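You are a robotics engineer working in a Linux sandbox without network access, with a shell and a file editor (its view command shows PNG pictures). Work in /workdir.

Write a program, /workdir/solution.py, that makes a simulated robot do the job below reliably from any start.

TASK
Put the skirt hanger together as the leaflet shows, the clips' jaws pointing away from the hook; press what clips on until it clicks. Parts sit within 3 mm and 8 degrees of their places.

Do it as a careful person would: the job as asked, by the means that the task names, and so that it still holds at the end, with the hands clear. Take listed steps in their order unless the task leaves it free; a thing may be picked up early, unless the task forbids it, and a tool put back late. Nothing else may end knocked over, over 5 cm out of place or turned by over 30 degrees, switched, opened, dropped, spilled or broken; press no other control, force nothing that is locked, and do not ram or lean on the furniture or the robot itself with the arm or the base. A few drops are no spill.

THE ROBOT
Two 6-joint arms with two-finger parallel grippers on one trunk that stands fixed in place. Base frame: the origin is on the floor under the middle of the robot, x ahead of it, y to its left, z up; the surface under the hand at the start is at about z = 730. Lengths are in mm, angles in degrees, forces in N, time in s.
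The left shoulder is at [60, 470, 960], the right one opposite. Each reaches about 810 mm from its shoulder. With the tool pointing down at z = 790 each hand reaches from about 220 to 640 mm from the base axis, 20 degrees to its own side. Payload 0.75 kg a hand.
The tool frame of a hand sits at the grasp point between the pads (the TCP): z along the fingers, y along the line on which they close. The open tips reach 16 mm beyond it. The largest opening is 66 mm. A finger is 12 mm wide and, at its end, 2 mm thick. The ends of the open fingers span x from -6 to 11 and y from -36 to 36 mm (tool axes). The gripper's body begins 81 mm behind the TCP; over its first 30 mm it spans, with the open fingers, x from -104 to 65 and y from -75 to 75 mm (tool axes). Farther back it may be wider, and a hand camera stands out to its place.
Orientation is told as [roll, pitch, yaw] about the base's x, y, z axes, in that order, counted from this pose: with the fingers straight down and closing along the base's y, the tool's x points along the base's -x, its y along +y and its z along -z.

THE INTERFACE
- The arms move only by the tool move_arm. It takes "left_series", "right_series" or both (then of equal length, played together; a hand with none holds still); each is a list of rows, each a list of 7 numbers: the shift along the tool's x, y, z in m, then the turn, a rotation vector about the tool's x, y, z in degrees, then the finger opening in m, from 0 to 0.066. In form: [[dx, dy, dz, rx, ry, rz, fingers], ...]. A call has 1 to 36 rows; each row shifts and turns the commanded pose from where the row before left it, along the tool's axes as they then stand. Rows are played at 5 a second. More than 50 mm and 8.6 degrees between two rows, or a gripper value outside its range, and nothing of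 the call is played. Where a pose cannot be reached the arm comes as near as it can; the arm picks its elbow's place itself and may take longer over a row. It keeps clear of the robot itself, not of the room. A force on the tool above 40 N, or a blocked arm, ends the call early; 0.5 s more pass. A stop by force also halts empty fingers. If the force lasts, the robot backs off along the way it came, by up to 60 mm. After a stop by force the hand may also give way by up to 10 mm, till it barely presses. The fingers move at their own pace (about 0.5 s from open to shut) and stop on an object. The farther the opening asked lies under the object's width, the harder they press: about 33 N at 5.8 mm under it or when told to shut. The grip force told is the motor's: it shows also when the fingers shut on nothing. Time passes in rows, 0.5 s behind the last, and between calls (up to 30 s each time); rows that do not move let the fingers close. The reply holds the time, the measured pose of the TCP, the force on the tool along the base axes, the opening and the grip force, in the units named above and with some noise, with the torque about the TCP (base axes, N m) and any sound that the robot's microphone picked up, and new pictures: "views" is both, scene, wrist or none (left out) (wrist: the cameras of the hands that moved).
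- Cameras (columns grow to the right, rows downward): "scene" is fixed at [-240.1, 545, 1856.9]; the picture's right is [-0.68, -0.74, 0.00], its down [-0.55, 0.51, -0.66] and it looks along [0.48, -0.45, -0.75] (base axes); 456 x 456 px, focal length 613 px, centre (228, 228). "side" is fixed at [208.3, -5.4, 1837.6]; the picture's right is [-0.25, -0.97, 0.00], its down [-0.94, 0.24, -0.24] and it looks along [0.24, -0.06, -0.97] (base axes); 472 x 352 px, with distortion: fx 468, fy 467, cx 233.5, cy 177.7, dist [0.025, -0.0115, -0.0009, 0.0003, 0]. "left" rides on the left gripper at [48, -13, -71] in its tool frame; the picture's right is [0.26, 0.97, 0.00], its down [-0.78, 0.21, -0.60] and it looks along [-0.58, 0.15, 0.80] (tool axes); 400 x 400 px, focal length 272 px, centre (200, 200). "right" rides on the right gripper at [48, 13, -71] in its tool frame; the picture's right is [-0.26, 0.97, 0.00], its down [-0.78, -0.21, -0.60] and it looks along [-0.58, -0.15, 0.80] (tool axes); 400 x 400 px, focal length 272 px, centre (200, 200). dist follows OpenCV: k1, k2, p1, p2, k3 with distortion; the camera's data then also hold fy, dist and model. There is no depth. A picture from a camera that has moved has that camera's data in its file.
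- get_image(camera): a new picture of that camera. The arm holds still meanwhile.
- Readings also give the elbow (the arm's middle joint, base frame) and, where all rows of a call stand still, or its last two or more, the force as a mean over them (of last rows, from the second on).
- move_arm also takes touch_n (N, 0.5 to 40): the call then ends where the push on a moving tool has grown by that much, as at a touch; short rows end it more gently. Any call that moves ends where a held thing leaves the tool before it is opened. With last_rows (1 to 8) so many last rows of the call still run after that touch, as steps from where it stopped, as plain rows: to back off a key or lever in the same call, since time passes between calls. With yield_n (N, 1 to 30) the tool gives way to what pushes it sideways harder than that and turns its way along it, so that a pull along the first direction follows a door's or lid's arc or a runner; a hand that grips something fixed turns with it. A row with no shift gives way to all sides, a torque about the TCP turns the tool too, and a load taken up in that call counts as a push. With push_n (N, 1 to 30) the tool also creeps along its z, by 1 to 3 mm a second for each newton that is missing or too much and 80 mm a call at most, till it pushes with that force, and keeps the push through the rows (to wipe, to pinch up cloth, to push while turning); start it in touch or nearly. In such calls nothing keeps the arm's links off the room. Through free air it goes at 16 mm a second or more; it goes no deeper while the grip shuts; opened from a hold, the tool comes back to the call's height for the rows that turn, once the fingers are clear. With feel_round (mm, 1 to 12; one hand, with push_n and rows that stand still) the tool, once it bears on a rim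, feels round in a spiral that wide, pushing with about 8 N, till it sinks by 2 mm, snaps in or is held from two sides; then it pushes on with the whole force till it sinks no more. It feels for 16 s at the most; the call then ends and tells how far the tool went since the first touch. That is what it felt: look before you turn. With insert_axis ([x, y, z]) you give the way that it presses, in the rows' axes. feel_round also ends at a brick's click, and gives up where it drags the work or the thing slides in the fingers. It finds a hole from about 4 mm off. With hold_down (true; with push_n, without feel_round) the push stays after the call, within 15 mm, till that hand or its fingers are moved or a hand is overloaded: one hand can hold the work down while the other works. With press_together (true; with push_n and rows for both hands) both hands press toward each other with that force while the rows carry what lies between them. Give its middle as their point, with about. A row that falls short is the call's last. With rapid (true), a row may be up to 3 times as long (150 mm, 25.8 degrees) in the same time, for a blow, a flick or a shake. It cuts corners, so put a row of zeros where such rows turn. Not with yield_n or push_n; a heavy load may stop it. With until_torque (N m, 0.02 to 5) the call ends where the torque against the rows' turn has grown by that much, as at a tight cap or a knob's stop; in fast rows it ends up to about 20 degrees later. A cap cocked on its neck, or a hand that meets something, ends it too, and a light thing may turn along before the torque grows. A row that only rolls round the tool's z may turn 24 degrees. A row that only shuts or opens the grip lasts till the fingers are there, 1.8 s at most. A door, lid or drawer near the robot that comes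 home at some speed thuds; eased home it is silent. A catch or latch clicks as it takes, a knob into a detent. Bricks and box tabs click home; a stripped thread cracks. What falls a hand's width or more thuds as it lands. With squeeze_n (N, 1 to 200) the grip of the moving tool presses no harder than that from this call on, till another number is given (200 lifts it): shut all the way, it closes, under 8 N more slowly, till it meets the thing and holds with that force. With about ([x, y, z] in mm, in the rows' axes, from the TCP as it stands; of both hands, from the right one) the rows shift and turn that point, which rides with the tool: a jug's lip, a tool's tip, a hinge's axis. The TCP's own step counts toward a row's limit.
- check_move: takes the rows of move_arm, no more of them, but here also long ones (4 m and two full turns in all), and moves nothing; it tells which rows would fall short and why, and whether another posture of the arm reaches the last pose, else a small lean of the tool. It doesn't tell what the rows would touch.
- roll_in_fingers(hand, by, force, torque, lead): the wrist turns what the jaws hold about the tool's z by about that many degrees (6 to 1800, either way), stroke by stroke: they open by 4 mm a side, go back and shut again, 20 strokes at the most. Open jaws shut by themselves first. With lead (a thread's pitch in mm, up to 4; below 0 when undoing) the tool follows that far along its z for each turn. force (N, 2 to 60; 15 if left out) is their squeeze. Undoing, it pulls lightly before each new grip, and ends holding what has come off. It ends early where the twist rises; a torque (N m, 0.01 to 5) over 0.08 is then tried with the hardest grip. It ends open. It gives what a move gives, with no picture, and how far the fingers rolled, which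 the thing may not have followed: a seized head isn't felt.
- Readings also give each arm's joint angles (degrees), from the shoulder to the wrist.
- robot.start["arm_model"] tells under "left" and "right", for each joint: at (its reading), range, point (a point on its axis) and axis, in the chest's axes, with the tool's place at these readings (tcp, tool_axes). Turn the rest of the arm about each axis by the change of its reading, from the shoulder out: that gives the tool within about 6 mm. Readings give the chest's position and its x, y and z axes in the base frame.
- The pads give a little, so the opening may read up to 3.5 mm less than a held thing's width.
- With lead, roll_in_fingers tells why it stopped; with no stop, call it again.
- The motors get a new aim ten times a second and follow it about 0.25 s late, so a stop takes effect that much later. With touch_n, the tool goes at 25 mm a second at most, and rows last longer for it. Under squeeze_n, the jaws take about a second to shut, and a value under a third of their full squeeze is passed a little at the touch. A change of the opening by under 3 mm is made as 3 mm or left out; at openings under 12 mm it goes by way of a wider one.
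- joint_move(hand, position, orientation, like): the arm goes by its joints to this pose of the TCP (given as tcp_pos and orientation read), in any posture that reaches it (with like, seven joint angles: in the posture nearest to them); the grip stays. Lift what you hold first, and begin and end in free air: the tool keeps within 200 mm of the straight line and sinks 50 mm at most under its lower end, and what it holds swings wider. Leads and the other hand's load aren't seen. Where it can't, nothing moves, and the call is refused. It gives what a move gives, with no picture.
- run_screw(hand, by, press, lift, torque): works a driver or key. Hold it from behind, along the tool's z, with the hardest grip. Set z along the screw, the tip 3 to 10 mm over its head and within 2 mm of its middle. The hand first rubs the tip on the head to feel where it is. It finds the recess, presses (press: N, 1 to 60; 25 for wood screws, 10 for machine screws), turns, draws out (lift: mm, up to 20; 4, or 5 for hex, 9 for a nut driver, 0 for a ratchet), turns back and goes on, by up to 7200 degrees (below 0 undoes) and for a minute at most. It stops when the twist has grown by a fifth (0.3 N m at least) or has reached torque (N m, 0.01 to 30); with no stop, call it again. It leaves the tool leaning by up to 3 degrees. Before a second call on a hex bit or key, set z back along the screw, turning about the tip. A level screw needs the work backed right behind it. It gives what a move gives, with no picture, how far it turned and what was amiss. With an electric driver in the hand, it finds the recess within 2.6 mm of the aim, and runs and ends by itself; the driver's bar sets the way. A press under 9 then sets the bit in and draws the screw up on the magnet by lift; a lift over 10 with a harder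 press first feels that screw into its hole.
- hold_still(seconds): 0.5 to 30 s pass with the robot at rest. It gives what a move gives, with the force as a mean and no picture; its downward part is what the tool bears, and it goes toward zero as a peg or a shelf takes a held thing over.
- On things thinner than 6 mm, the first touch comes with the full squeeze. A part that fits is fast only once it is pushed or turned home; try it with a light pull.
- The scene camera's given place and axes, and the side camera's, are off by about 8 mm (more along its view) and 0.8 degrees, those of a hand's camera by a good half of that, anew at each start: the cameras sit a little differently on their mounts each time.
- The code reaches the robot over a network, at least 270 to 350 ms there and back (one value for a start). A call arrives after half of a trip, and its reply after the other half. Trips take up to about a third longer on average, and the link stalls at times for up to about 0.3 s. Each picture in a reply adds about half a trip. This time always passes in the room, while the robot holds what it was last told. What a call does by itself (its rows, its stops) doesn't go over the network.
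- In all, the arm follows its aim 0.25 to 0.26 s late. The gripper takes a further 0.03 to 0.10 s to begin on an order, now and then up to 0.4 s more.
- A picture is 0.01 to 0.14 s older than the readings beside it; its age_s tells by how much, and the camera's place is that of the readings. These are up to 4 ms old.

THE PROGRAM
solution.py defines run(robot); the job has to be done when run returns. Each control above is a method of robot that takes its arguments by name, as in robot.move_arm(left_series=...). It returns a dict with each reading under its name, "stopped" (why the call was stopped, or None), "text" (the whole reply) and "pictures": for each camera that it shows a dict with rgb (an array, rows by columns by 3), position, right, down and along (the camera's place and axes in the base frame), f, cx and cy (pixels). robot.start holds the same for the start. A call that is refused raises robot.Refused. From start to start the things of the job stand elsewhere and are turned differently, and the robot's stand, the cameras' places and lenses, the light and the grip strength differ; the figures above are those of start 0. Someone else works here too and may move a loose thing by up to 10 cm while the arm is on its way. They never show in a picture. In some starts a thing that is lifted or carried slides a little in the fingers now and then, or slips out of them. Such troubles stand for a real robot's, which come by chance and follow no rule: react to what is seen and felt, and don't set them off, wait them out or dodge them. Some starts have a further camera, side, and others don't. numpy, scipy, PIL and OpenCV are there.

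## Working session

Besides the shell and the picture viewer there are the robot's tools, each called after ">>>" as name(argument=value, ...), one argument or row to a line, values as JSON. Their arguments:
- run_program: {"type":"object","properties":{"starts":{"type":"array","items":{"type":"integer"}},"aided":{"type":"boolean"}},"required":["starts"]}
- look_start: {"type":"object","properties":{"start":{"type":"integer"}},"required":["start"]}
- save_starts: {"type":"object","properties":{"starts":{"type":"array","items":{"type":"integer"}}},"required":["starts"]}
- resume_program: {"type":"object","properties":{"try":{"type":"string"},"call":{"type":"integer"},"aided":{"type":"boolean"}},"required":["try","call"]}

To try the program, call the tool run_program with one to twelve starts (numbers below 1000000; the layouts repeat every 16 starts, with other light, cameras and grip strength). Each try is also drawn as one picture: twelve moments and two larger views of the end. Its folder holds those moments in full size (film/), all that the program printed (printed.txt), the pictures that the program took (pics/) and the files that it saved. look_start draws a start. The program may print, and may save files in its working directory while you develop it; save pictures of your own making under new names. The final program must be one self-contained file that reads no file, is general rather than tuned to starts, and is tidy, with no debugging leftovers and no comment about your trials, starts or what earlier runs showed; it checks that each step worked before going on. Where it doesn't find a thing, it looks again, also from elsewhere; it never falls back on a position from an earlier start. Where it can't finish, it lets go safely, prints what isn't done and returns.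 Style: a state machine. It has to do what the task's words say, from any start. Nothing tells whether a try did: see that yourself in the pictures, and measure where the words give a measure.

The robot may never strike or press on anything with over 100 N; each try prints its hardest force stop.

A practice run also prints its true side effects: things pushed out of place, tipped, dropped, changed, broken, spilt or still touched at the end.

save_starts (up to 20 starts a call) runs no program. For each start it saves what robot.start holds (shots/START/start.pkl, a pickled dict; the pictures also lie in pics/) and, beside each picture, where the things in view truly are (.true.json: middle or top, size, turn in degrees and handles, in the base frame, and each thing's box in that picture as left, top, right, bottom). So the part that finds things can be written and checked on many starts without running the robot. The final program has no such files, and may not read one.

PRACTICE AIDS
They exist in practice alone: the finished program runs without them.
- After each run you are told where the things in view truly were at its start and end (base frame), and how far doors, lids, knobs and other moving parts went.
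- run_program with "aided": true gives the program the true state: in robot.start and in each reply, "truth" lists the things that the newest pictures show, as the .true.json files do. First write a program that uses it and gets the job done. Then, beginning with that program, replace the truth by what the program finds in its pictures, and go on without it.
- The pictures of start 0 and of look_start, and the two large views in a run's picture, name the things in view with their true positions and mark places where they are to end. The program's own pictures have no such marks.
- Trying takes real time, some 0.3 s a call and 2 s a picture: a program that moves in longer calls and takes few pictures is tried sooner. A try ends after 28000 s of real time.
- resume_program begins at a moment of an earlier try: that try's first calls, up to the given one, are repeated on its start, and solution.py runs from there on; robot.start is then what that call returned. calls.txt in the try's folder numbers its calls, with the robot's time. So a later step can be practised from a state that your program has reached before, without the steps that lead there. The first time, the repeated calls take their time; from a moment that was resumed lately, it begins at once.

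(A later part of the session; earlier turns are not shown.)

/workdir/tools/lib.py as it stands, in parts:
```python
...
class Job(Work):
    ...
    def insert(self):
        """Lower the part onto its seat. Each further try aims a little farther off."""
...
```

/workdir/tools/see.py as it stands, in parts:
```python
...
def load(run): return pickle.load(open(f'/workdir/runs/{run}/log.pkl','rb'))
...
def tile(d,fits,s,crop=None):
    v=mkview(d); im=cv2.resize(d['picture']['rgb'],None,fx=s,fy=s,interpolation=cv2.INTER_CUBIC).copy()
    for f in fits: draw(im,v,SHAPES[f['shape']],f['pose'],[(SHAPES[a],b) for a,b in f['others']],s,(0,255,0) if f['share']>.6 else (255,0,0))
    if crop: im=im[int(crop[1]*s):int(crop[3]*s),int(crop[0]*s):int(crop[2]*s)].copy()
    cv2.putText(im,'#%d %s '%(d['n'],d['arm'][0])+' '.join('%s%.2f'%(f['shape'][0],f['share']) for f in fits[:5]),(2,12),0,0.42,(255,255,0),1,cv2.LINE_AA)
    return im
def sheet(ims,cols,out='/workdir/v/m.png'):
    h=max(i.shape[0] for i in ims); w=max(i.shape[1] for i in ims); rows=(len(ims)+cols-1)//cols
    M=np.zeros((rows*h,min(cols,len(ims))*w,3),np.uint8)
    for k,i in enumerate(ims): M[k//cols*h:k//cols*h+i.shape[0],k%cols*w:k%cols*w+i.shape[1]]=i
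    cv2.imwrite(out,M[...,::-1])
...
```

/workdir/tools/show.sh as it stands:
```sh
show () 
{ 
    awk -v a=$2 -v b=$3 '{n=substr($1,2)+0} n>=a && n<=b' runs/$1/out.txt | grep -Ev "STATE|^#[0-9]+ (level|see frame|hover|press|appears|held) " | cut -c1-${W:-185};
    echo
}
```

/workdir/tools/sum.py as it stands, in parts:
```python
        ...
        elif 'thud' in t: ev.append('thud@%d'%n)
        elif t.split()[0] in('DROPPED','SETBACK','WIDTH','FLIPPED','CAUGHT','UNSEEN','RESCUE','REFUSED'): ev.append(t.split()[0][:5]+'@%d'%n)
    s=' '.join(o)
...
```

>>> run_program(
  starts=[200,201,202,203],
  aided=true,
)

```text
start 200: the program ran to its end; ended at 1291 s after 493 calls; force stops 0; side effects: none; picture: runs/039_start200/film.png
truly, at the start (base frame, mm): hanger frame middle [399.0, -151.0, 741.0], turned 169.0 degrees; clip bar middle [400.0, 80.0, 748.0], turned 0.0 degrees; clip bar middle [400.0, 123.0, 748.0], turned 0.0 degrees; clip bar middle [400.0, 166.0, 748.0], turned 0.0 degrees; side strip middle [400.0, 210.0, 747.0], turned -90.0 degrees; side strip middle [400.0, 256.0, 747.0], turned -90.0 degrees; skirt clip middle [285.0, -421.0, 745.0], turned -86.0 degrees; skirt clip middle [285.0, -494.0, 745.0], turned -95.0 degrees; skirt clip middle [285.0, -570.0, 745.0], turned -88.0 degrees; skirt clip middle [359.0, -435.0, 745.0], turned 12.0 degrees; skirt clip middle [363.0, -494.0, 745.0], turned -95.0 degrees; skirt clip middle [363.0, -570.0, 745.0], turned -88.0 degrees; hanger hook middle [484.0, -440.0, 746.0], turned -90.0 degrees; head plate middle [422.0, -555.0, 739.0], turned -90.0 degrees; size marker middle [473.0, -555.0, 743.0], turned -90.0 degrees; corner cap middle [525.0, -525.0, 742.0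], turned 0.0 degrees
truly, at the end (base frame, mm): hanger frame middle [379.0, -121.0, 741.0], turned -90.0 degrees; clip bar middle [414.0, -121.0, 743.0], turned -90.0 degrees; clip bar middle [354.0, -121.0, 743.0], turned -90.0 degrees; clip bar middle [295.0, -120.0, 743.0], turned -90.0 degrees; side strip middle [357.0, -280.0, 739.0], turned 90.0 degrees; side strip middle [354.0, -256.0, 749.0], turned 90.0 degrees; skirt clip middle [285.0, -421.0, 745.0], turned -86.0 degrees; skirt clip middle [285.0, -494.0, 745.0], turned -95.0 degrees; skirt clip middle [285.0, -570.0, 745.0], turned -88.0 degrees; skirt clip middle [359.0, -435.0, 745.0], turned 12.0 degrees; skirt clip middle [363.0, -494.0, 745.0], turned -95.0 degrees; skirt clip middle [363.0, -570.0, 745.0], turned -88.0 degrees; hanger hook middle [484.0, -440.0, 746.0], turned -90.0 degrees; head plate middle [422.0, -555.0, 739.0], turned -90.0 degrees; size marker middle [473.0, -555.0, 743.0], turned -90.0 degrees; corner cap middle [525.0, -525.0, 742.0], turned 0.0 degrees
Not done: strip, clip, clip, clip, clip, clip, clip, hook, plate, marker, cap, cap

start 201: the program ran to its end; ended at 1590 s after 791 calls; force stops 9, the hardest at 44 N; side effects: none; picture: runs/039_start201/film.png
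truly, at the start (base frame, mm): hanger frame middle [408.0, -63.0, 741.0], turned -98.0 degrees; clip bar middle [450.0, 180.0, 748.0], turned 0.0 degrees; clip bar middle [450.0, 223.0, 748.0], turned 0.0 degrees; clip bar middle [450.0, 266.0, 748.0], turned 0.0 degrees; side strip middle [450.0, 310.0, 747.0], turned -90.0 degrees; side strip middle [450.0, 356.0, 747.0], turned -90.0 degrees; skirt clip middle [335.0, -321.0, 745.0], turned -86.0 degrees; skirt clip middle [335.0, -394.0, 745.0], turned -95.0 degrees; skirt clip middle [335.0, -470.0, 745.0], turned -88.0 degrees; skirt clip middle [413.0, -321.0, 745.0], turned -86.0 degrees; skirt clip middle [413.0, -394.0, 745.0], turned -95.0 degrees; skirt clip middle [413.0, -470.0, 745.0], turned -88.0 degrees; hanger hook middle [534.0, -340.0, 746.0], turned -90.0 degrees; head plate middle [472.0, -455.0, 739.0], turned -90.0 degrees; size marker middle [523.0, -455.0, 743.0], turned -90.0 degrees; corner cap middle [595.0, -415.0, 742.0], turned 112.0 degrees
truly, at the end (base frame, mm): hanger frame middle [386.0, -70.0, 741.0], turned -88.0 degrees; clip bar middle [421.0, -69.0, 739.0], turned -88.0 degrees; clip bar middle [361.0, -71.0, 743.0], turned -88.0 degrees; clip bar middle [302.0, -74.0, 743.0], turned -88.0 degrees; side strip middle [367.0, -207.0, 748.0], turned -88.0 degrees; side strip middle [450.0, 356.0, 747.0], turned -90.0 degrees; skirt clip middle [335.0, -321.0, 745.0], turned -86.0 degrees; skirt clip middle [335.0, -394.0, 745.0], turned -95.0 degrees; skirt clip middle [335.0, -470.0, 745.0], turned -88.0 degrees; skirt clip middle [413.0, -321.0, 745.0], turned -86.0 degrees; skirt clip middle [413.0, -394.0, 745.0], turned -95.0 degrees; skirt clip middle [413.0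, -470.0, 745.0], turned -88.0 degrees; hanger hook middle [534.0, -340.0, 746.0], turned -90.0 degrees; head plate middle [472.0, -455.0, 739.0], turned -90.0 degrees; size marker middle [523.0, -455.0, 743.0], turned -90.0 degrees; corner cap middle [595.0, -415.0, 742.0], turned 112.0 degrees
Not done: strip, strip, clip, clip, clip, clip, clip, clip, hook, plate, marker, cap, cap

start 202: the program ran to its end; ended at 1812 s after 702 calls; force stops 0; side effects: none; picture: runs/039_start202/film.png
truly, at the start (base frame, mm): hanger frame middle [390.0, -46.0, 741.0], turned -40.0 degrees; clip bar middle [400.0, 180.0, 748.0], turned 0.0 degrees; clip bar middle [400.0, 223.0, 748.0], turned 0.0 degrees; clip bar middle [400.0, 266.0, 748.0], turned 0.0 degrees; side strip middle [400.0, 310.0, 747.0], turned -90.0 degrees; side strip middle [400.0, 356.0, 747.0], turned -90.0 degrees; skirt clip middle [284.0, -324.0, 745.0], turned -86.0 degrees; skirt clip middle [283.0, -397.0, 745.0], turned -95.0 degrees; skirt clip middle [283.0, -474.0, 745.0], turned -88.0 degrees; skirt clip middle [362.0, -325.0, 745.0], turned -86.0 degrees; skirt clip middle [361.0, -398.0, 745.0], turned -95.0 degrees; skirt clip middle [361.0, -474.0, 745.0], turned -88.0 degrees; hanger hook middle [483.0, -345.0, 746.0], turned -90.0 degrees; head plate middle [420.0, -459.0, 739.0], turned -90.0 degrees; size marker middle [471.0, -460.0, 743.0], turned -90.0 degrees; corner cap middle [523.0, -430.0, 742.0], turned 0.0 degrees
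truly, at the end (base frame, mm): hanger frame middle [382.0, -94.0, 741.0], turned -91.0 degrees; clip bar middle [418.0, -95.0, 743.0], turned -91.0 degrees; clip bar middle [358.0, -94.0, 743.0], turned -91.0 degrees; clip bar middle [298.0, -92.0, 743.0], turned -91.0 degrees; side strip middle [355.0, -229.0, 749.0], turned 89.0 degrees; side strip middle [360.0, 41.0, 749.0], turned -91.0 degrees; skirt clip middle [406.0, -170.0, 743.0], turned -92.0 degrees; skirt clip middle [346.0, -169.0, 743.0], turned -91.0 degrees; skirt clip middle [225.0, -149.0, 736.0], turned 157.0 degrees; skirt clip middle [409.0, -20.0, 743.0], turned -91.0 degrees; skirt clip middle [349.0, -19.0, 743.0], turned -91.0 degrees; skirt clip middle [289.0, -18.0, 743.0], turned -91.0 degrees; hanger hook middle [483.0, -345.0, 746.0], turned -90.0 degrees; head plate middle [420.0, -459.0, 739.0], turned -90.0 degrees; size marker middle [471.0, -460.0, 743.0], turned -90.0 degrees; corner cap middle [523.0, -430.0, 742.0], turned 0.0 degrees
Not done: clip, hook, plate, marker, cap, cap

start 203: the program ran to its end; ended at 2286 s after 1014 calls; force stops 0; side effects: none; picture: runs/039_start203/film.png
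truly, at the start (base frame, mm): hanger frame middle [437.0, -6.0, 741.0], turned -174.0 degrees; clip bar middle [450.0, 180.0, 748.0], turned 0.0 degrees; clip bar middle [450.0, 223.0, 748.0], turned 0.0 degrees; clip bar middle [450.0, 266.0, 748.0], turned 0.0 degrees; side strip middle [450.0, 310.0, 747.0], turned -90.0 degrees; side strip middle [450.0, 356.0, 747.0], turned -90.0 degrees; skirt clip middle [335.0, -321.0, 745.0], turned -86.0 degrees; skirt clip middle [335.0, -394.0, 745.0], turned -95.0 degrees; skirt clip middle [335.0, -470.0, 745.0], turned -88.0 degrees; skirt clip middle [413.0, -321.0, 745.0], turned -86.0 degrees; skirt clip middle [430.0, -377.0, 745.0], turned 118.0 degrees; skirt clip middle [413.0, -470.0, 745.0], turned -88.0 degrees; hanger hook middle [534.0, -340.0, 746.0], turned -90.0 degrees; head plate middle [472.0, -455.0, 739.0], turned -90.0 degrees; size marker middle [523.0, -455.0, 743.0], turned -90.0 degrees; corner cap middle [575.0, -425.0, 742.0], turned 0.0 degrees
truly, at the end (base frame, mm): hanger frame middle [379.0, -92.0, 741.0], turned -89.0 degrees; clip bar middle [414.0, -91.0, 743.0], turned -89.0 degrees; clip bar middle [354.0, -93.0, 743.0], turned -89.0 degrees; clip bar middle [294.0, -93.0, 743.0], turned -89.0 degrees; side strip middle [357.0, -227.0, 749.0], turned -89.0 degrees; side strip middle [352.0, 43.0, 749.0], turned -89.0 degrees; skirt clip middle [403.0, -16.0, 743.0], turned -90.0 degrees; skirt clip middle [343.0, -18.0, 743.0], turned -89.0 degrees; skirt clip middle [346.0, -167.0, 743.0], turned -90.0 degrees; skirt clip middle [286.0, -169.0, 743.0], turned -89.0 degrees; skirt clip middle [406.0, -166.0, 743.0], turned -89.0 degrees; skirt clip middle [283.0, -19.0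, 743.0], turned -89.0 degrees; hanger hook middle [508.0, -89.0, 741.0], turned -89.0 degrees; head plate middle [531.0, -173.0, 734.0], turned 6.0 degrees; size marker middle [523.0, -455.0, 743.0], turned -90.0 degrees; corner cap middle [575.0, -425.0, 742.0], turned 0.0 degrees
Not done: plate, marker, cap, cap
```

```bash
cd /workdir; sed -i "s/in('DROPPED',/in('TESTDROP','DROPPED',/" tools/sum.py; python3 tools/sum.py 039 | cut -c1-1200; grep -h -B1 -A6 "DROPPED" runs/03[2358]*/out.txt | grep -E "DROPPED|inspect .*t[0-9]|left the tool" | grep -v STATE | cut -c1-130 | head -50
```

```text
039_start200 re:62 1:63[TESTD@90 SETBA@92 DROPP@93 s t1] 2:37 3:41[TESTD@172 SETBA@174 DROPP@175 s] 4:164[TESTD@234 SETBA@236 DROPP@237 ph*3 s RESCU@279 WIDTH@285 s*2 RESCU@301 WIDTH@309 s RESCU@319 t1] || s*21 #493 END 4 t= 1291.1 cpu 77
039_start201 re:64 1:52[TESTD@89 SETBA@91 DROPP@92 s] 2:43[t1] 3:22 || TESTD@191 SETBA@193 DROPP@194 s t3 ph*3 s RESCU@312 t2 ph*2 STOP@391 SETBA@392 s ph s*2 RESCU@426 STOP@472 SETBA@473 t1 ph*3 STOP@522 SETBA@523 s RESCU@530 t2 ph*3 s RESCU@635 STOP@685 SETBA@686 STOP@700 SETBA@701 STOP@716 SETBA@717 STOP@730 SETBA@731 STOP@744 SETBA@745 STOP@760 SETBA@761 t1 ph*2 #791 END 3 t= 1589.4 cpu 61
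039_start202 re:63 1:53[t2] 2:79[TESTD@141 SETBA@143 DROPP@144 s STOP@157 SETBA@158 DROPP@159 s t1] 3:38 4:59[t3] 5:39[TESTD@303 SETBA@305 DROPP@306 s] 6:60[TESTD@341 SETBA@343 DROPP@344 s RESCU@351 t1] 7:23 8:70[TESTD@423 SETBA@425 DROPP@426 s*3 RESCU@446 TESTD@455 SETBA@457 DROPP@458 s] 9:21 10:60[TESTD@514 SETBA@516 DROPP@517 s RESCU@524] || TESTD@575 SETBA@577 DROPP@578 s*22 #702 END 10 t= 1812.2 cpu 103
039_start203 re:62 1:50[TESTD@85 SETBA@87 DROPP@88 s] 2:35 3:43[TESTD@159 SETBA@161 DROPP@162 s] 4:95[TESTD@199 SETBA@201 DROPP@202 s TESTD@234 SETBA@236 DROPP@237 s RESCU@245] 5:44[TESTD@295 SETBA@297 DROPP@298 s*2] 6:18 7:20 8:20 9:37[TESTD@396 SETBA@398 DROPP@399 s] 10:19 11:17 12:59[TESTD@469 SETBA@471 DROPP@472 s RESCU@478 TESTD@487 SETBA@489 DROPP@490 s t1] || TESTD@530 SETBA@532 DROPP@533 s RESCU@540 RESCU@553 RESCU@566 RESCU@581 RESCU@596 RESCU@613 RESCU@627 RESCU@640 RESCU@655 RESCU@670 RESCU@688 RESCU@701 RESCU@714 RESCU@727 RESCU@742 RESCU@756 RESCU@770 RESCU@785 RESCU@803 RESCU@818 RESCU@833 RESCU@852 RESCU@868 RESCU@883 RESCU@897 RESCU@914 RESCU@930 RESCU@943 RESCU@956 RESCU@971 RESCU@985 RESCU@999 #1014 END 12 t= 2285.7 cpu 78
#93 DROPPED (323.5 -97.3 763.1 y90.5 t0.2)
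#99 inspect 0.82 286.79 (325.2 -129.5 738.7 y-89.5 t3.7) true(321 -93 738 y-88 t0)
#72 DROPPED (387.5 91.6 771.3 y130.7 t0.3)
#78 inspect 0.9 252.9 (400.8 111.1 741.8 y140.3 t1.0) true(396 111 737 y-40 t2)
#485 DROPPED (534.6 -339.8 772.4 y-90.5 t0.1)
#491 inspect 0.74 472.64 (530.7 -340.8 743.6 y-88.6 t0.6) true(527 -341 742 y-89 t0)
#84 DROPPED (428.5 135.2 770.6 y155.8 t0.2)
#90 inspect 0.9 236.53 (441.3 149.3 743.9 y164.1 t0.6) 
#106 DROPPED (372.5 67.3 767.8 y115.6 t0.1)
#112 inspect 0.91 244.77 (389.4 85.8 741.1 y126.5 t0.4) 
#72 DROPPED (398.2 181.1 765.1 y-179.3 t0.4)
#78 inspect 0.93 245.86 (397.5 181.8 744.2 y-179.6 t0.1) 
#238 DROPPED (367.1 -179.3 771.6 y89.0 t0.7)
#244 inspect 0.91 308.37 (342.3 -133.2 735.1 y-91.6 t1.9) 
#253 DROPPED (373.6 -192.6 769.2 y89.3 t0.1)
#259 inspect 0.89 295.08 (368.5 -184.6 741.7 y-91.6 t9.9) 
#96 DROPPED (421.9 -211.9 769.6 y-89.9 t0.6)
#102 inspect 0.88 321.28 (384.5 -193.1 739.3 y-97.4 t2.2) 
#426 DROPPED (426.3 -224.7 775.8 y89.9 t2.1)
```

```bash
cd /workdir; . tools/show.sh; W=200 show 039_start200 225 400 | grep -Ev "^#[0-9]* (down|probe|at |sight)"; python3 tools/see.py 039_start200 237 400 0.72 5
```

```text
#230 grip 16.9 [-1.3 -2.8  0.4]
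#234 TESTDROP strip (354.3 -259.4 774.0 y-90.0 t26.5)
#236 SETBACK carry:2043
#237 DROPPED (354.7 -259.6 774.3 y-90.0 t26.9)
#240 CHECK strip 0.58 [ 0.5   0.01 -3.06 -0.29  0.07  0.08] true(357 -274 730 y104 t90)
#251 CHECK strip 0.57 [ 0.54  0.19 -3.56 -0.28  0.21  0.2 ] true(357 -274 730 y151 t90)
#262 CHECK strip 0.57 [ 0.56  0.52 -4.99  0.22 -0.04  0.14] true(357 -274 730 y169 t90)
#273 CHECK strip 0.56 [ 0.49  0.57 -4.75  0.29  0.25  0.09] true(357 -275 730 y33 t90)
#276 found [(0.53, '(356.0 -266.0 738.0 y91.3 t0.0)'), (0.29, '(446.0 -14.0 738.0 y169.6 t0.0)'), (0.28, '(464.0 -16.0 738.0 y147.8 t0.0)')]
#276 move right 70.03 (356.0 -266.0 738.0 y-88.7 t0.0) (0.0 3.8 18.2 y0.0 t180.0) True
#277 inspect 0.78 140.18 (359.1 -275.5 748.1 y-85.5 t106.0) true(357 -275 730 y33 t90)
#278 inspect 0.84 136.73 (360.0 -266.5 749.8 y-95.8 t100.6) true(357 -275 730 y33 t90)
#279 inspect 0.79 136.79 (352.4 -277.5 756.6 y-91.0 t90.0) true(357 -275 730 y33 t90)
#279 RESCUE ('right', 32, '(356.2 -273.2 765.5 y179.8 t180.0)', np.float64(8.8), '(-107.7 -24.0 20.5 y0.0 t48.3)', '(-105.1 -20.1 30.1 y-89.2 t138.3)')
#285 grip 0.0 [-0.4  0.3  1.7]
#285 WIDTH 0.0
#293 found [(0.3, '(404.0 24.0 738.0 y21.7 t0.0)'), (0.22, '(238.0 112.0 738.0 y13.0 t0.0)'), (0.22, '(208.0 230.0 738.0 y13.0 t0.0)')]
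#299 found [(0.55, '(354.0 -268.0 738.0 y91.3 t0.0)'), (0.28, '(454.0 -502.0 738.0 y52.2 t0.0)'), (0.27, '(412.0 58.0 738.0 y156.5 t0.0)')]
#299 move right 67.56 (354.0 -268.0 738.0 y-88.7 t0.0) (0.0 3.8 18.2 y0.0 t180.0) True
#300 inspect 0.77 141.31 (336.9 -275.3 743.3 y-90.3 t87.0) true(357 -275 730 y33 t90)
#301 inspect 0.9 140.12 (336.9 -276.0 747.2 y-90.4 t87.0) true(357 -275 730 y33 t90)
#301 RESCUE ('right', 44, '(340.7 -272.6 765.3 y179.9 t177.0)', np.float64(8.8), '(-107.8 -24.0 19.8 y0.0 t46.8)', '(-98.7 -20.1 35.9 y-89.7 t136.8)')
#309 grip 0.0 [-4.5 -1.9  2.3]
#309 WIDTH 0.0
#316 found [(0.54, '(354.0 -268.0 738.0 y91.3 t0.0)'), (0.22, '(232.0 -350.0 738.0 y165.2 t0.0)'), (0.22, '(472.0 -192.0 738.0 y100.0 t0.0)')]
#316 move right 69.78 (354.0 -268.0 738.0 y91.3 t0.0) (-0.0 -3.8 18.2 y0.0 t180.0) True
#317 inspect 0.5 156.31 (361.1 -268.6 733.0 y89.9 t0.2) true(357 -275 730 y33 t90)
#318 move left 31.01 (394.0 260.0 743.0 y91.3 t0.0) (-0.0 -3.8 18.2 y0.0 t180.0) False
#319 inspect 0.99 172.09 (392.4 259.0 743.0 y90.4 t0.2) true(400 256 743 y-90 t0)
#319 RESCUE ('left', 10, '(388.8 259.0 759.8 y0.4 t180.0)', np.float64(18.0), '(-111.0 -24.0 13.0 y0.0 t0.0)', '(-111.0 -20.2 29.8 y90.0 t180.0)')
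#328 grip 16.9 [-2.7  1.2  1.5]
#333 laid [-0.28  0.91  1.36 -0.2  -0.05 -0.02]
#336 move right 2.0 (348.6 -12.9 742.6 y-90.0 t0.0) (0.0 3.8 18.2 y0.0 t180.0) True
#337 inspect 0.96 240.61 (348.9 -13.3 743.7 y-89.8 t0.6) true(353 -15 744 y90 t0)
#341 grip 16.9 [-5.5 -6.   2.4]
#363      t=889.6 move_arm   {'heard': 'snap'}
#364 IN strip 1
#367 CHECK strip 0.99 [ 0.48  0.04  1.54  0.16 -0.    0.26] true(354 -256 744 y90 t0)
#367 MARK 4 t= 895.7 cpu 46
#372 found [(0.58, '(356.0 -274.0 738.0 y91.3 t0.0)'), (0.26, '(412.0 -218.0 738.0 y156.5 t0.0)'), (0.22, '(236.0 -350.0 738.0 y165.2 t0.0)')]
#372 move right 21.85 (356.0 -274.0 738.0 y-88.7 t0.0) (0.0 3.8 18.2 y0.0 t180.0) False
#373 inspect 0.87 142.94 (358.8 -270.9 750.5 y-90.2 t87.1) true(357 -280 730 y90 t90)
#374 inspect 0.98 172.21 (352.5 -253.2 744.9 y-89.2 t0.3) true(354 -256 744 y90 t0)
#380 found [(0.3, '(404.0 28.0 738.0 y21.7 t0.0)'), (0.22, '(222.0 178.0 738.0 y13.0 t0.0)'), (0.21, '(568.0 26.0 738.0 y73.9 t0.0)')]
#386 found [(0.59, '(354.0 -276.0 738.0 y91.3 t0.0)'), (0.28, '(450.0 -498.0 738.0 y52.2 t0.0)'), (0.25, '(586.0 -482.0 738.0 y60.9 t0.0)')]
#386 move right 20.26 (354.0 -276.0 738.0 y-88.7 t0.0) (0.0 3.8 18.2 y0.0 t180.0) False
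#387 inspect 0.78 182.0 (351.5 -253.4 745.6 y-89.2 t1.1) true(354 -256 744 y90 t0)
#392 found [(0.56, '(356.0 -274.0 738.0 y91.3 t0.0)'), (0.24, '(410.0 -216.0 738.0 y156.5 t0.0)'), (0.22, '(230.0 -358.0 738.0 y165.2 t0.0)')]
#392 move right 21.85 (356.0 -274.0 738.0 y-88.7 t0.0) (0.0 3.8 18.2 y0.0 t180.0) False
#393 inspect 0.89 166.74 (352.7 -253.2 744.7 y-89.2 t1.1) true(354 -256 744 y90 t0)
#396 found [(0.52, '(356.0 -276.0 738.0 y87.0 t0.0)'), (0.28, '(482.0 -40.0 738.0 y143.5 t0.0)'), (0.27, '(466.0 -30.0 738.0 y165.2 t0.0)')]
#396 move right 20.61 (356.0 -276.0 738.0 y-93.0 t0.0) (0.0 3.8 18.2 y0.0 t180.0) False
#397 inspect 0.76 145.74 (344.0 -264.4 739.5 y-89.8 t13.8) true(354 -256 744 y90 t0)
#398 inspect 0.92 253.69 (349.7 -253.9 747.0 y-89.4 t3.1) true(354 -256 744 y90 t0)

66 views
```

View /workdir/v/m.png

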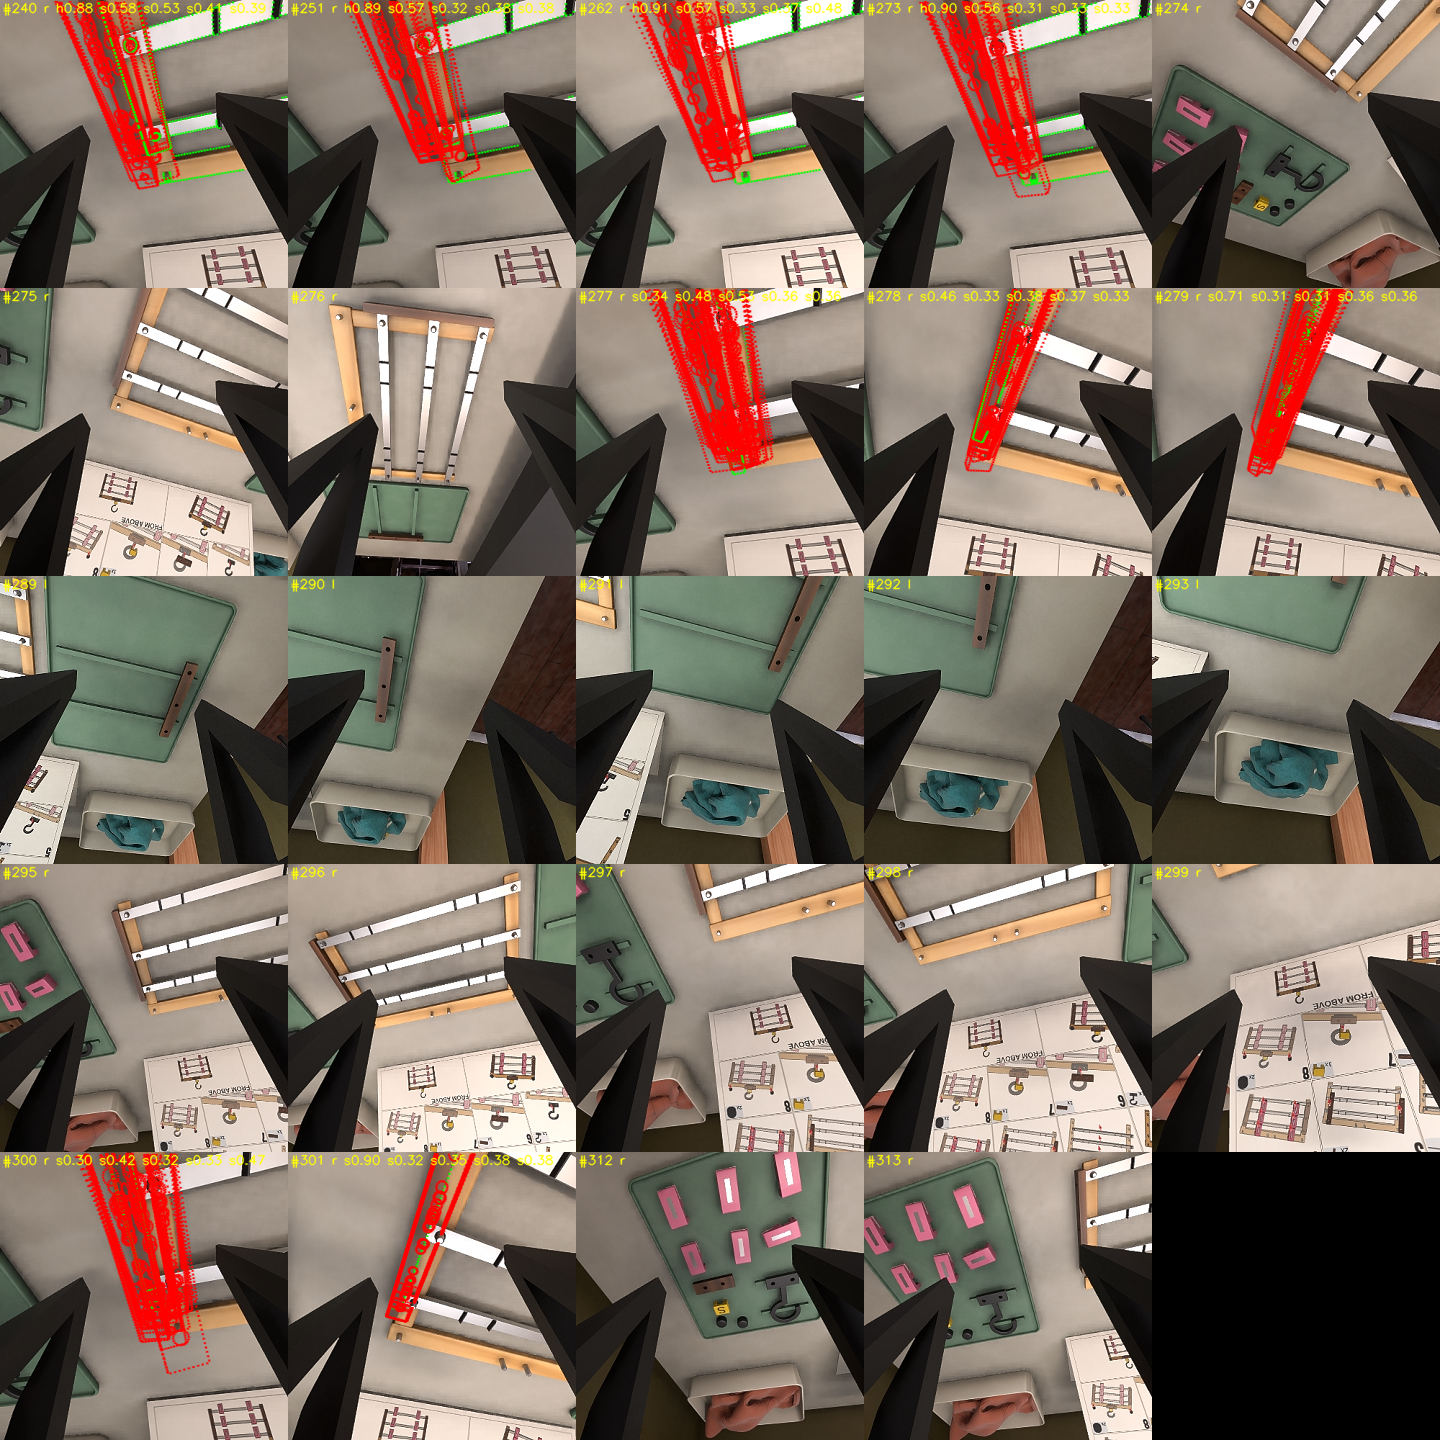

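```bash
cd /workdir; . tools/show.sh; W=170 show 039_start201 130 262 | grep -Ev "^#[0-9]* (at |sight)"; echo ======; W=190 show 039_start202 570 612 | grep -Ev "^#[0-9]* (at |sight)";  echo ======; W=210 show 039_start203 528 570 | grep -Ev "^#[0-9]* (sight)"
```

```text
#131 move right 1.58 (317.7 -95.3 737.6 y-90.0 t0.0) (-3.8 0.0 14.2 y0.0 t180.0) True
#132 inspect 0.91 306.48 (317.5 -95.2 737.4 y-90.3 t0.3) true(312 -94 738 y-90 t0)
#136 grip 11.1 [1.1 3.8 6.3]
#146 probe [-0.28 -0.87  8.42  0.24  0.01  0.34] [-0.7 -0.2  3. ]
#147 down [-1.53  0.25  6.61  0.33  0.21  0.34] [-6.2 -7.1 12.8]
#153 probe [-0.   -0.43  6.68  0.11 -0.26 -0.09] [ 0.1 -0.8  1.4]
#154 down [ 1.15 -1.05 -0.14  0.09 -0.16 -0.07] [-3.9 -3.8  7.4]
#156 IN bar 1
#159 CHECK bar 0.92 [-0.33 -0.34  0.16 -0.04  0.47  0.03] true(344 -93 738 y-89 t0)
#159 MARK 2 t= 421.3 cpu 22
#160 move left 17.51 (456.0 264.0 743.0 y0.0 t0.0) (-0.7 0.0 14.6 y0.0 t164.0) True
#161 inspect 0.91 249.93 (456.2 263.3 745.0 y-0.2 t0.6) true(450 266 743 y0 t0)
#165 grip 10.8 [ 1.1 -0.1  3.6]
#175 probe [ 1.7   0.48  8.83 -0.02 -0.26  0.05] [-4.9 10.2  1.5]
#176 down [ 1.71  1.5   1.7   0.21 -0.44  0.07] [ 1.9 -4.2  6.5]
#178 IN bar 0
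#181 CHECK bar 0.83 [ 0.8   0.22  0.78 -0.19 -0.29 -0.14] true(286 -97 738 y-89 t0)
#181 MARK 3 t= 468.9 cpu 25
#181 move left 14.14 (454.0 308.0 743.0 y91.3 t0.0) (-0.0 -3.8 18.2 y0.0 t180.0) False
#182 inspect 0.82 239.12 (456.3 309.0 744.2 y89.7 t1.0) true(450 310 743 y-90 t0)
#187 grip 16.8 [-1.7  0.6  3.4]
#191 TESTDROP strip (438.2 256.5 782.0 y90.5 t3.3)
#193 SETBACK carry:2043
#194 DROPPED (437.7 256.7 782.5 y90.2 t3.6)
#199 found [(0.89, '(438.0 276.0 738.0 y91.3 t0.0)'), (0.29, '(572.0 14.0 738.0 y17.4 t0.0)'), (0.28, '(590.0 20.0 738.0 y43.5 t0.0)')]
#199 move left 14.15 (438.0 276.0 738.0 y91.3 t0.0) (-0.0 -3.8 18.2 y0.0 t180.0) False
#200 inspect 0.89 239.89 (438.1 276.1 743.5 y90.0 t1.3) true(432 278 743 y90 t180)
#204 grip 16.8 [-5.   3.5  2.1]
#209 laid [ 0.64 -0.62  0.33 -0.04  0.1   0.24]
#212 move right 1.78 (348.1 13.1 743.3 y-89.3 t0.0) (0.0 3.8 18.2 y0.0 t180.0) True
#213 inspect 0.9 243.9 (350.4 13.7 742.9 y-88.9 t0.9) true(345 16 744 y91 t180)
#217 grip 16.8 [-5.1 -7.2  3.3]
#224 probe [0.44 0.57 2.08 0.14 0.01 0.17] [0.6 0.6 1.3]
#225 down [0.41 0.8  1.08 0.23 0.11 0.27] [ 1.1 -0.7  9.6]
#237 probe [-0.28  0.98  1.34  0.43  0.13  0.1 ] [1.6 0.4 2.5]
#238 down [0.17 0.06 0.12 0.03 0.01 0.  ] [-3.9 -4.8  6.1]
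#253 probe [ 0.35 -1.35  7.14 -0.16  0.    0.01] [-4.  -4.4 18.5]

======
#571 grip 46.8 [-1.7 -0.4  0. ]
#575 TESTDROP clip (286.0 -203.3 780.1 y-90.3 t15.0)
#577 SETBACK carry:2043
#578 DROPPED (285.0 -204.0 779.8 y-90.1 t14.8)
#583 found [(0.86, '(226.0 -160.0 738.0 y-23.6 t0.0)'), (0.32, '(510.0 -180.0 738.0 y-78.2 t0.0)'), (0.32, '(318.0 22.0 738.0 y-5.5 t0.0)')]
#583 move right 11.92 (226.0 -160.0 738.0 y-23.6 t0.0) (5.9 0.9 19.0 y0.0 t172.0) True
#584 inspect 0.8 115.49 (222.1 -153.9 746.3 y165.3 t169.5) true(225 -149 721 y157 t168)
#589 found [(0.34, '(388.0 -266.0 738.0 y-87.3 t0.0)'), (0.26, '(394.0 -244.0 738.0 y154.5 t0.0)'), (0.24, '(212.0 -548.0 738.0 y163.6 t0.0)')]
#594 found [(0.48, '(222.0 -150.0 738.0 y-23.6 t0.0)'), (0.36, '(392.0 16.0 738.0 y163.6 t0.0)'), (0.3, '(408.0 -456.0 738.0 y45.5 t0.0)')]
#594 move right 19.23 (222.0 -150.0 738.0 y-23.6 t0.0) (8.0 0.9 18.0 y0.0 t164.0) True
#595 inspect 0.9 113.87 (221.9 -153.9 746.9 y136.8 t165.2) true(225 -149 721 y157 t168)
#601 found [(0.35, '(378.0 74.0 738.0 y-87.3 t0.0)'), (0.29, '(378.0 480.0 738.0 y-50.9 t0.0)'), (0.28, '(526.0 20.0 738.0 y-114.5 t0.0)')]
#605 found [(0.83, '(222.0 -156.0 738.0 y-23.6 t0.0)'), (0.32, '(204.0 74.0 738.0 y9.1 t0.0)'), (0.32, '(442.0 -72.0 738.0 y109.1 t0.0)')]
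#605 move right 19.21 (222.0 -156.0 738.0 y-23.6 t0.0) (8.0 0.9 18.0 y0.0 t164.0) True
#606 inspect 0.88 109.73 (222.8 -152.8 748.0 y172.3 t173.7) true(225 -149 721 y157 t168)
#611 found [(0.36, '(394.0 -254.0 738.0 y163.6 t0.0)'), (0.27, '(406.0 -216.0 738.0 y163.6 t0.0)'), (0.24, '(212.0 -546.0 738.0 y-14.5 t0.0)')]

======
#530 TESTDROP plate (466.1 -113.5 775.4 y-88.2 t4.1)
#532 SETBACK carry:2043
#533 DROPPED (465.3 -114.1 775.4 y-88.2 t4.1)
#538 found [(0.93, '(464.0 -114.0 738.0 y88.9 t0.0)'), (0.55, '(196.0 148.0 738.0 y88.9 t0.0)'), (0.32, '(558.0 140.0 738.0 y66.7 t0.0)')]
#538 move right 18.49 (464.0 -114.0 738.0 y88.9 t0.0) (-0.7 0.0 18.6 y0.0 t164.0) True
#539 inspect 0.87 136.47 (465.1 -118.0 759.5 y172.7 t154.9) true(462 -118 738 y-88 t17)
#540 inspect 0.87 146.97 (463.6 -117.7 759.8 y173.8 t154.6) true(462 -118 738 y-88 t17)
#540 RESCUE ('right', 104, '(460.9 -120.0 767.6 y86.2 t161.5)', np.float64(23.8), '(85.0 148.0 8.6 y90.0 t180.0)', '(85.0 147.9 17.2 y95.6 t162.3)')
#544 at [ 0.06  1.03 -0.11  0.08 -0.04 -0.03] [-5.3 -4.7  3.1] 38.8
#545 grip 24.1 [-5.4 -6.   2. ]
#550 laid [-2.04 -0.06 -2.75 -0.15 -0.15  0.33]
#553 inspect 1.0 123.47 (532.7 -169.8 742.5 y10.9 t179.7) true(531 -172 730 y6 t0)
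#553 RESCUE ('right', 97, '(536.5 -169.4 750.7 y-173.2 t180.0)', np.float64(23.8), '(85.0 148.0 8.6 y90.0 t180.0)', '(84.6 151.7 16.8 y95.6 t179.7)')
#557 at [ 0.47 -1.36  0.83  0.31  0.34 -0.25] [-1.4 -0.1  2.2] 38.8
#558 grip 22.9 [-1.5 -0.9  1.8]
#563 laid [-1.04 -1.01 -3.22 -0.01 -0.13  0.21]
#566 inspect 1.0 119.83 (532.0 -172.3 742.8 y-8.4 t179.8) true(530 -175 730 y7 t0)
#566 RESCUE ('right', 97, '(535.7 -171.8 751.0 y-172.8 t180.0)', np.float64(23.8), '(85.0 148.0 8.6 y90.0 t180.0)', '(84.6 151.7 16.8 y95.8 t179.8)')
```

```bash
cd /workdir; . tools/show.sh; W=170 show 039_start201 85 117 | grep -Ev "^#[0-9]* (at |sight)"; cat src/c_parts.py | head -88; cat > tools/raw.py <<'EOF'
"""raw.py RUN scale cols call[:x0,y0,x1,y1] ...: plain pictures"""
import sys; sys.path.insert(0,'/workdir/tools')
from see import *
V=load(sys.argv[1])[2]; s=float(sys.argv[2]); ims=[]
for a in sys.argv[4:]:
    n,*c=a.split(':'); d=[d for d in V if d['n']==int(n)][0]
    ims.append(tile(d,[],s,[int(x) for x in c[0].split(',')] if c else None))
sheet(ims,int(sys.argv[3]))
EOF
python3 tools/raw.py 039_start201 1.2 3 182 200 213 98 132 159
```

```text
#85 grip 11.1 [-1.6 -2.3  4.2]
#89 TESTDROP bar (339.3 -99.7 771.7 y-89.5 t15.9)
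#91 SETBACK carry:2043
#92 DROPPED (339.4 -98.5 772.7 y-89.4 t16.2)
#97 found [(0.79, '(322.0 -84.0 738.0 y88.9 t0.0)'), (0.34, '(416.0 -246.0 738.0 y0.0 t0.0)'), (0.28, '(640.0 -272.0 738.0 y88.9 t0.0)')]
#97 move right 1.66 (322.0 -84.0 738.0 y88.9 t0.0) (3.8 0.0 14.2 y0.0 t180.0) True
#98 inspect 0.78 317.11 (322.1 -99.5 737.1 y89.0 t0.2) true(317 -97 734 y-91 t180)
#98 move right 1.68 (322.1 -98.7 737.3 y89.0 t0.0) (3.8 0.0 14.2 y0.0 t180.0) True
#99 inspect 0.8 308.09 (322.2 -98.2 737.5 y89.0 t0.2) true(317 -97 734 y-91 t180)
#103 grip 11.1 [-3.4 -4.7  2.2]
#110 probe [-0.68  0.03  7.05  0.12  0.05  0.14] [-2.1 -1.7  1.9]
#111 down [-0.85  0.01  0.15  0.02  0.04  0.15] [ 0.4 -0.2  7.1]
#113 IN bar 0
#116 CHECK bar 0.78 [ 0.45  0.32  0.06  0.01 -0.2  -0.02] true(403 -93 734 y-90 t180)
#116 MARK 1 t= 329.0 cpu 20
#117 move left 18.44 (456.0 222.0 743.0 y180.0 t0.0) (0.7 -0.0 14.6 y180.0 t164.0) False

# Each part's origin is the middle of its underside. The frame's +y points to the hook.
TABLE, TRAY, TRAY_RIM = 730.0, 735.0, 741.0
LEG_X, RAIL_Y, BAR_YS, CLIP_X, HOOK_PIN_X = 135.0, 86.0, (36.0, -24.0, -84.0), 75.0, 16.0


def frame_shape():
    s = Shape(2.5)
    s.prism(rectangle(-146, 146, 73.5, 98.5), 0, 7.8, WOOD, radius=1)
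    for k in (-1, 1):
        s.prism(rectangle(k * LEG_X - 8.8, k * LEG_X + 8.8, -97.8, 74.5), 0, 7.6, WOOD, radius=1)
        for x, y, top in [(LEG_X, y, 20.7) for y in BAR_YS] + [(LEG_X, RAIL_Y, 15.6), (HOOK_PIN_X, RAIL_Y, 21.2)]:
            s.prism(arc(k * x, y, 2.9, 12), 7.8, top - 1.6, PIN)
            s.wall(arc(k * x, y, 1.9, 10), 0, top, STEEL, rim_only=True)
    return s.done()


def bar_shape():
    s = Shape()
    s.prism(rectangle(-144, 144, -5.9, 5.9), 0, 5.4, STEEL, rim_only=True)
    for k in (-1, 1):
        s.edge((k * 144, -5.9, 0), (k * 144, 5.9, 0), -UP, (k, 0, 0), STEEL)
    for k in (-1, 1):
        s.hole(k * LEG_X, 0, 3.5, 5.4)
        for x in (60.3, 89.7):
            s.prism(rectangle(k * x - 1.4, k * x + 1.4, -5.9, 5.9), 5.4, 8.2, RIB)
    return s.done()


def strip_shape():
    s = Shape()
    s.prism(rectangle(-9, 9, -74, 74), 0, 8.8, BROWN, crisp=True)
    for y in (-60, 0, 60):
        s.hole(0, y, 3.25, 8.8)
    return s.done()


def clip_shape():
    """A wedge with the jaws at its thin end (-y) and the slot for the bar under its thick end."""
    profile = np.array([(-22.6, 0), (4.1, 0), (4.1, 10.1), (16.9, 10.1), (16.9, 0), (24.4, 0), (24.4, 18.7),
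                        (17, 18.6), (-22.6, 11), (-5, 10.1), (24.4, 10.1), (4.1, 16.1), (-5, 14.4)])
    body, spring = Shape(1.5), Shape(1.5)
    body.wall(profile[:9], -11.8, 11.8, PINK, radius=0.7)
    for corners in ([0, 1, 11, 8], [4, 5, 6, 7], [9, 10, 6, 7, 12]):
        body.block(profile[corners], -11.8, 11.8, PINK)
    spring.wall(rectangle(-3.05, 3.05, -13.5, 12.6), 0, 0, LABEL, rim_only=True)
    return Shape().add(body, pose(R=np.eye(3)[[2, 0, 1]])).add(spring, twist((0, 0, 15.6, 10.5, 0, 0)))


def hook_shape():
    s = Shape(1.5)
    s.prism(rectangle(-26.9, 26.9, -53.8, -32.1), 0, 7, DARK, crisp=True)
    s.prism(rectangle(-4.8, 4.8, -33, 5), 0.5, 7.5, DARK, crisp=True)
    for k in (-1, 1):
        s.hole(k * HOOK_PIN_X, -43, 3.7, 7)
    outer, inner = arc(0.4, 28.3, 27.2, 30, -75, 195), arc(0.4, 28.3, 18.9, 30, -75, 195)
    s.wall(outer, 0.5, 7.5, DARK, crisp=True, closed=False)
    s.wall(inner[::-1], 0.5, 7.5, DARK, crisp=True, closed=False)
    for i in range(0, 27, 3):
        s.block(np.array([inner[i], outer[i], outer[i + 3], inner[i + 3]]), 0.5, 7.5, DARK)
    return s.done()


def plate_shape():
    s = Shape(1.5)
    s.prism(rectangle(-35.9, 35.9, -11.9, 11.9), 0, 8.6, BROWN, crisp=True)
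    for k in (-1, 1):
        s.hole(k * HOOK_PIN_X, 0, 3.35, 8.6)
    return s.done()


def marker_shape():
    s = Shape(1.2)
    s.prism(rectangle(-12.85, 12.85, -10.9, 10.9), 11.8, 16.8, YELLOW, crisp=True)
    s.prism(rectangle(-12.85, -5.9, -10.9, 10.9), 0, 12.3, YELLOW)
    s.prism(rectangle(5.9, 12.85, -10.9, 10.9), 0, 12.3, YELLOW)
    return s.done()


def cap_shape():
    s = Shape(1.2)
    s.prism(arc(0, 0, 10.85, 40), 0, 14, DARK, radius=1)
    return s.done()


def finger_shape(opening):
    """The outline of both fingers in the tool frame."""
    s = Shape()
    for k in (-1, 1):
```

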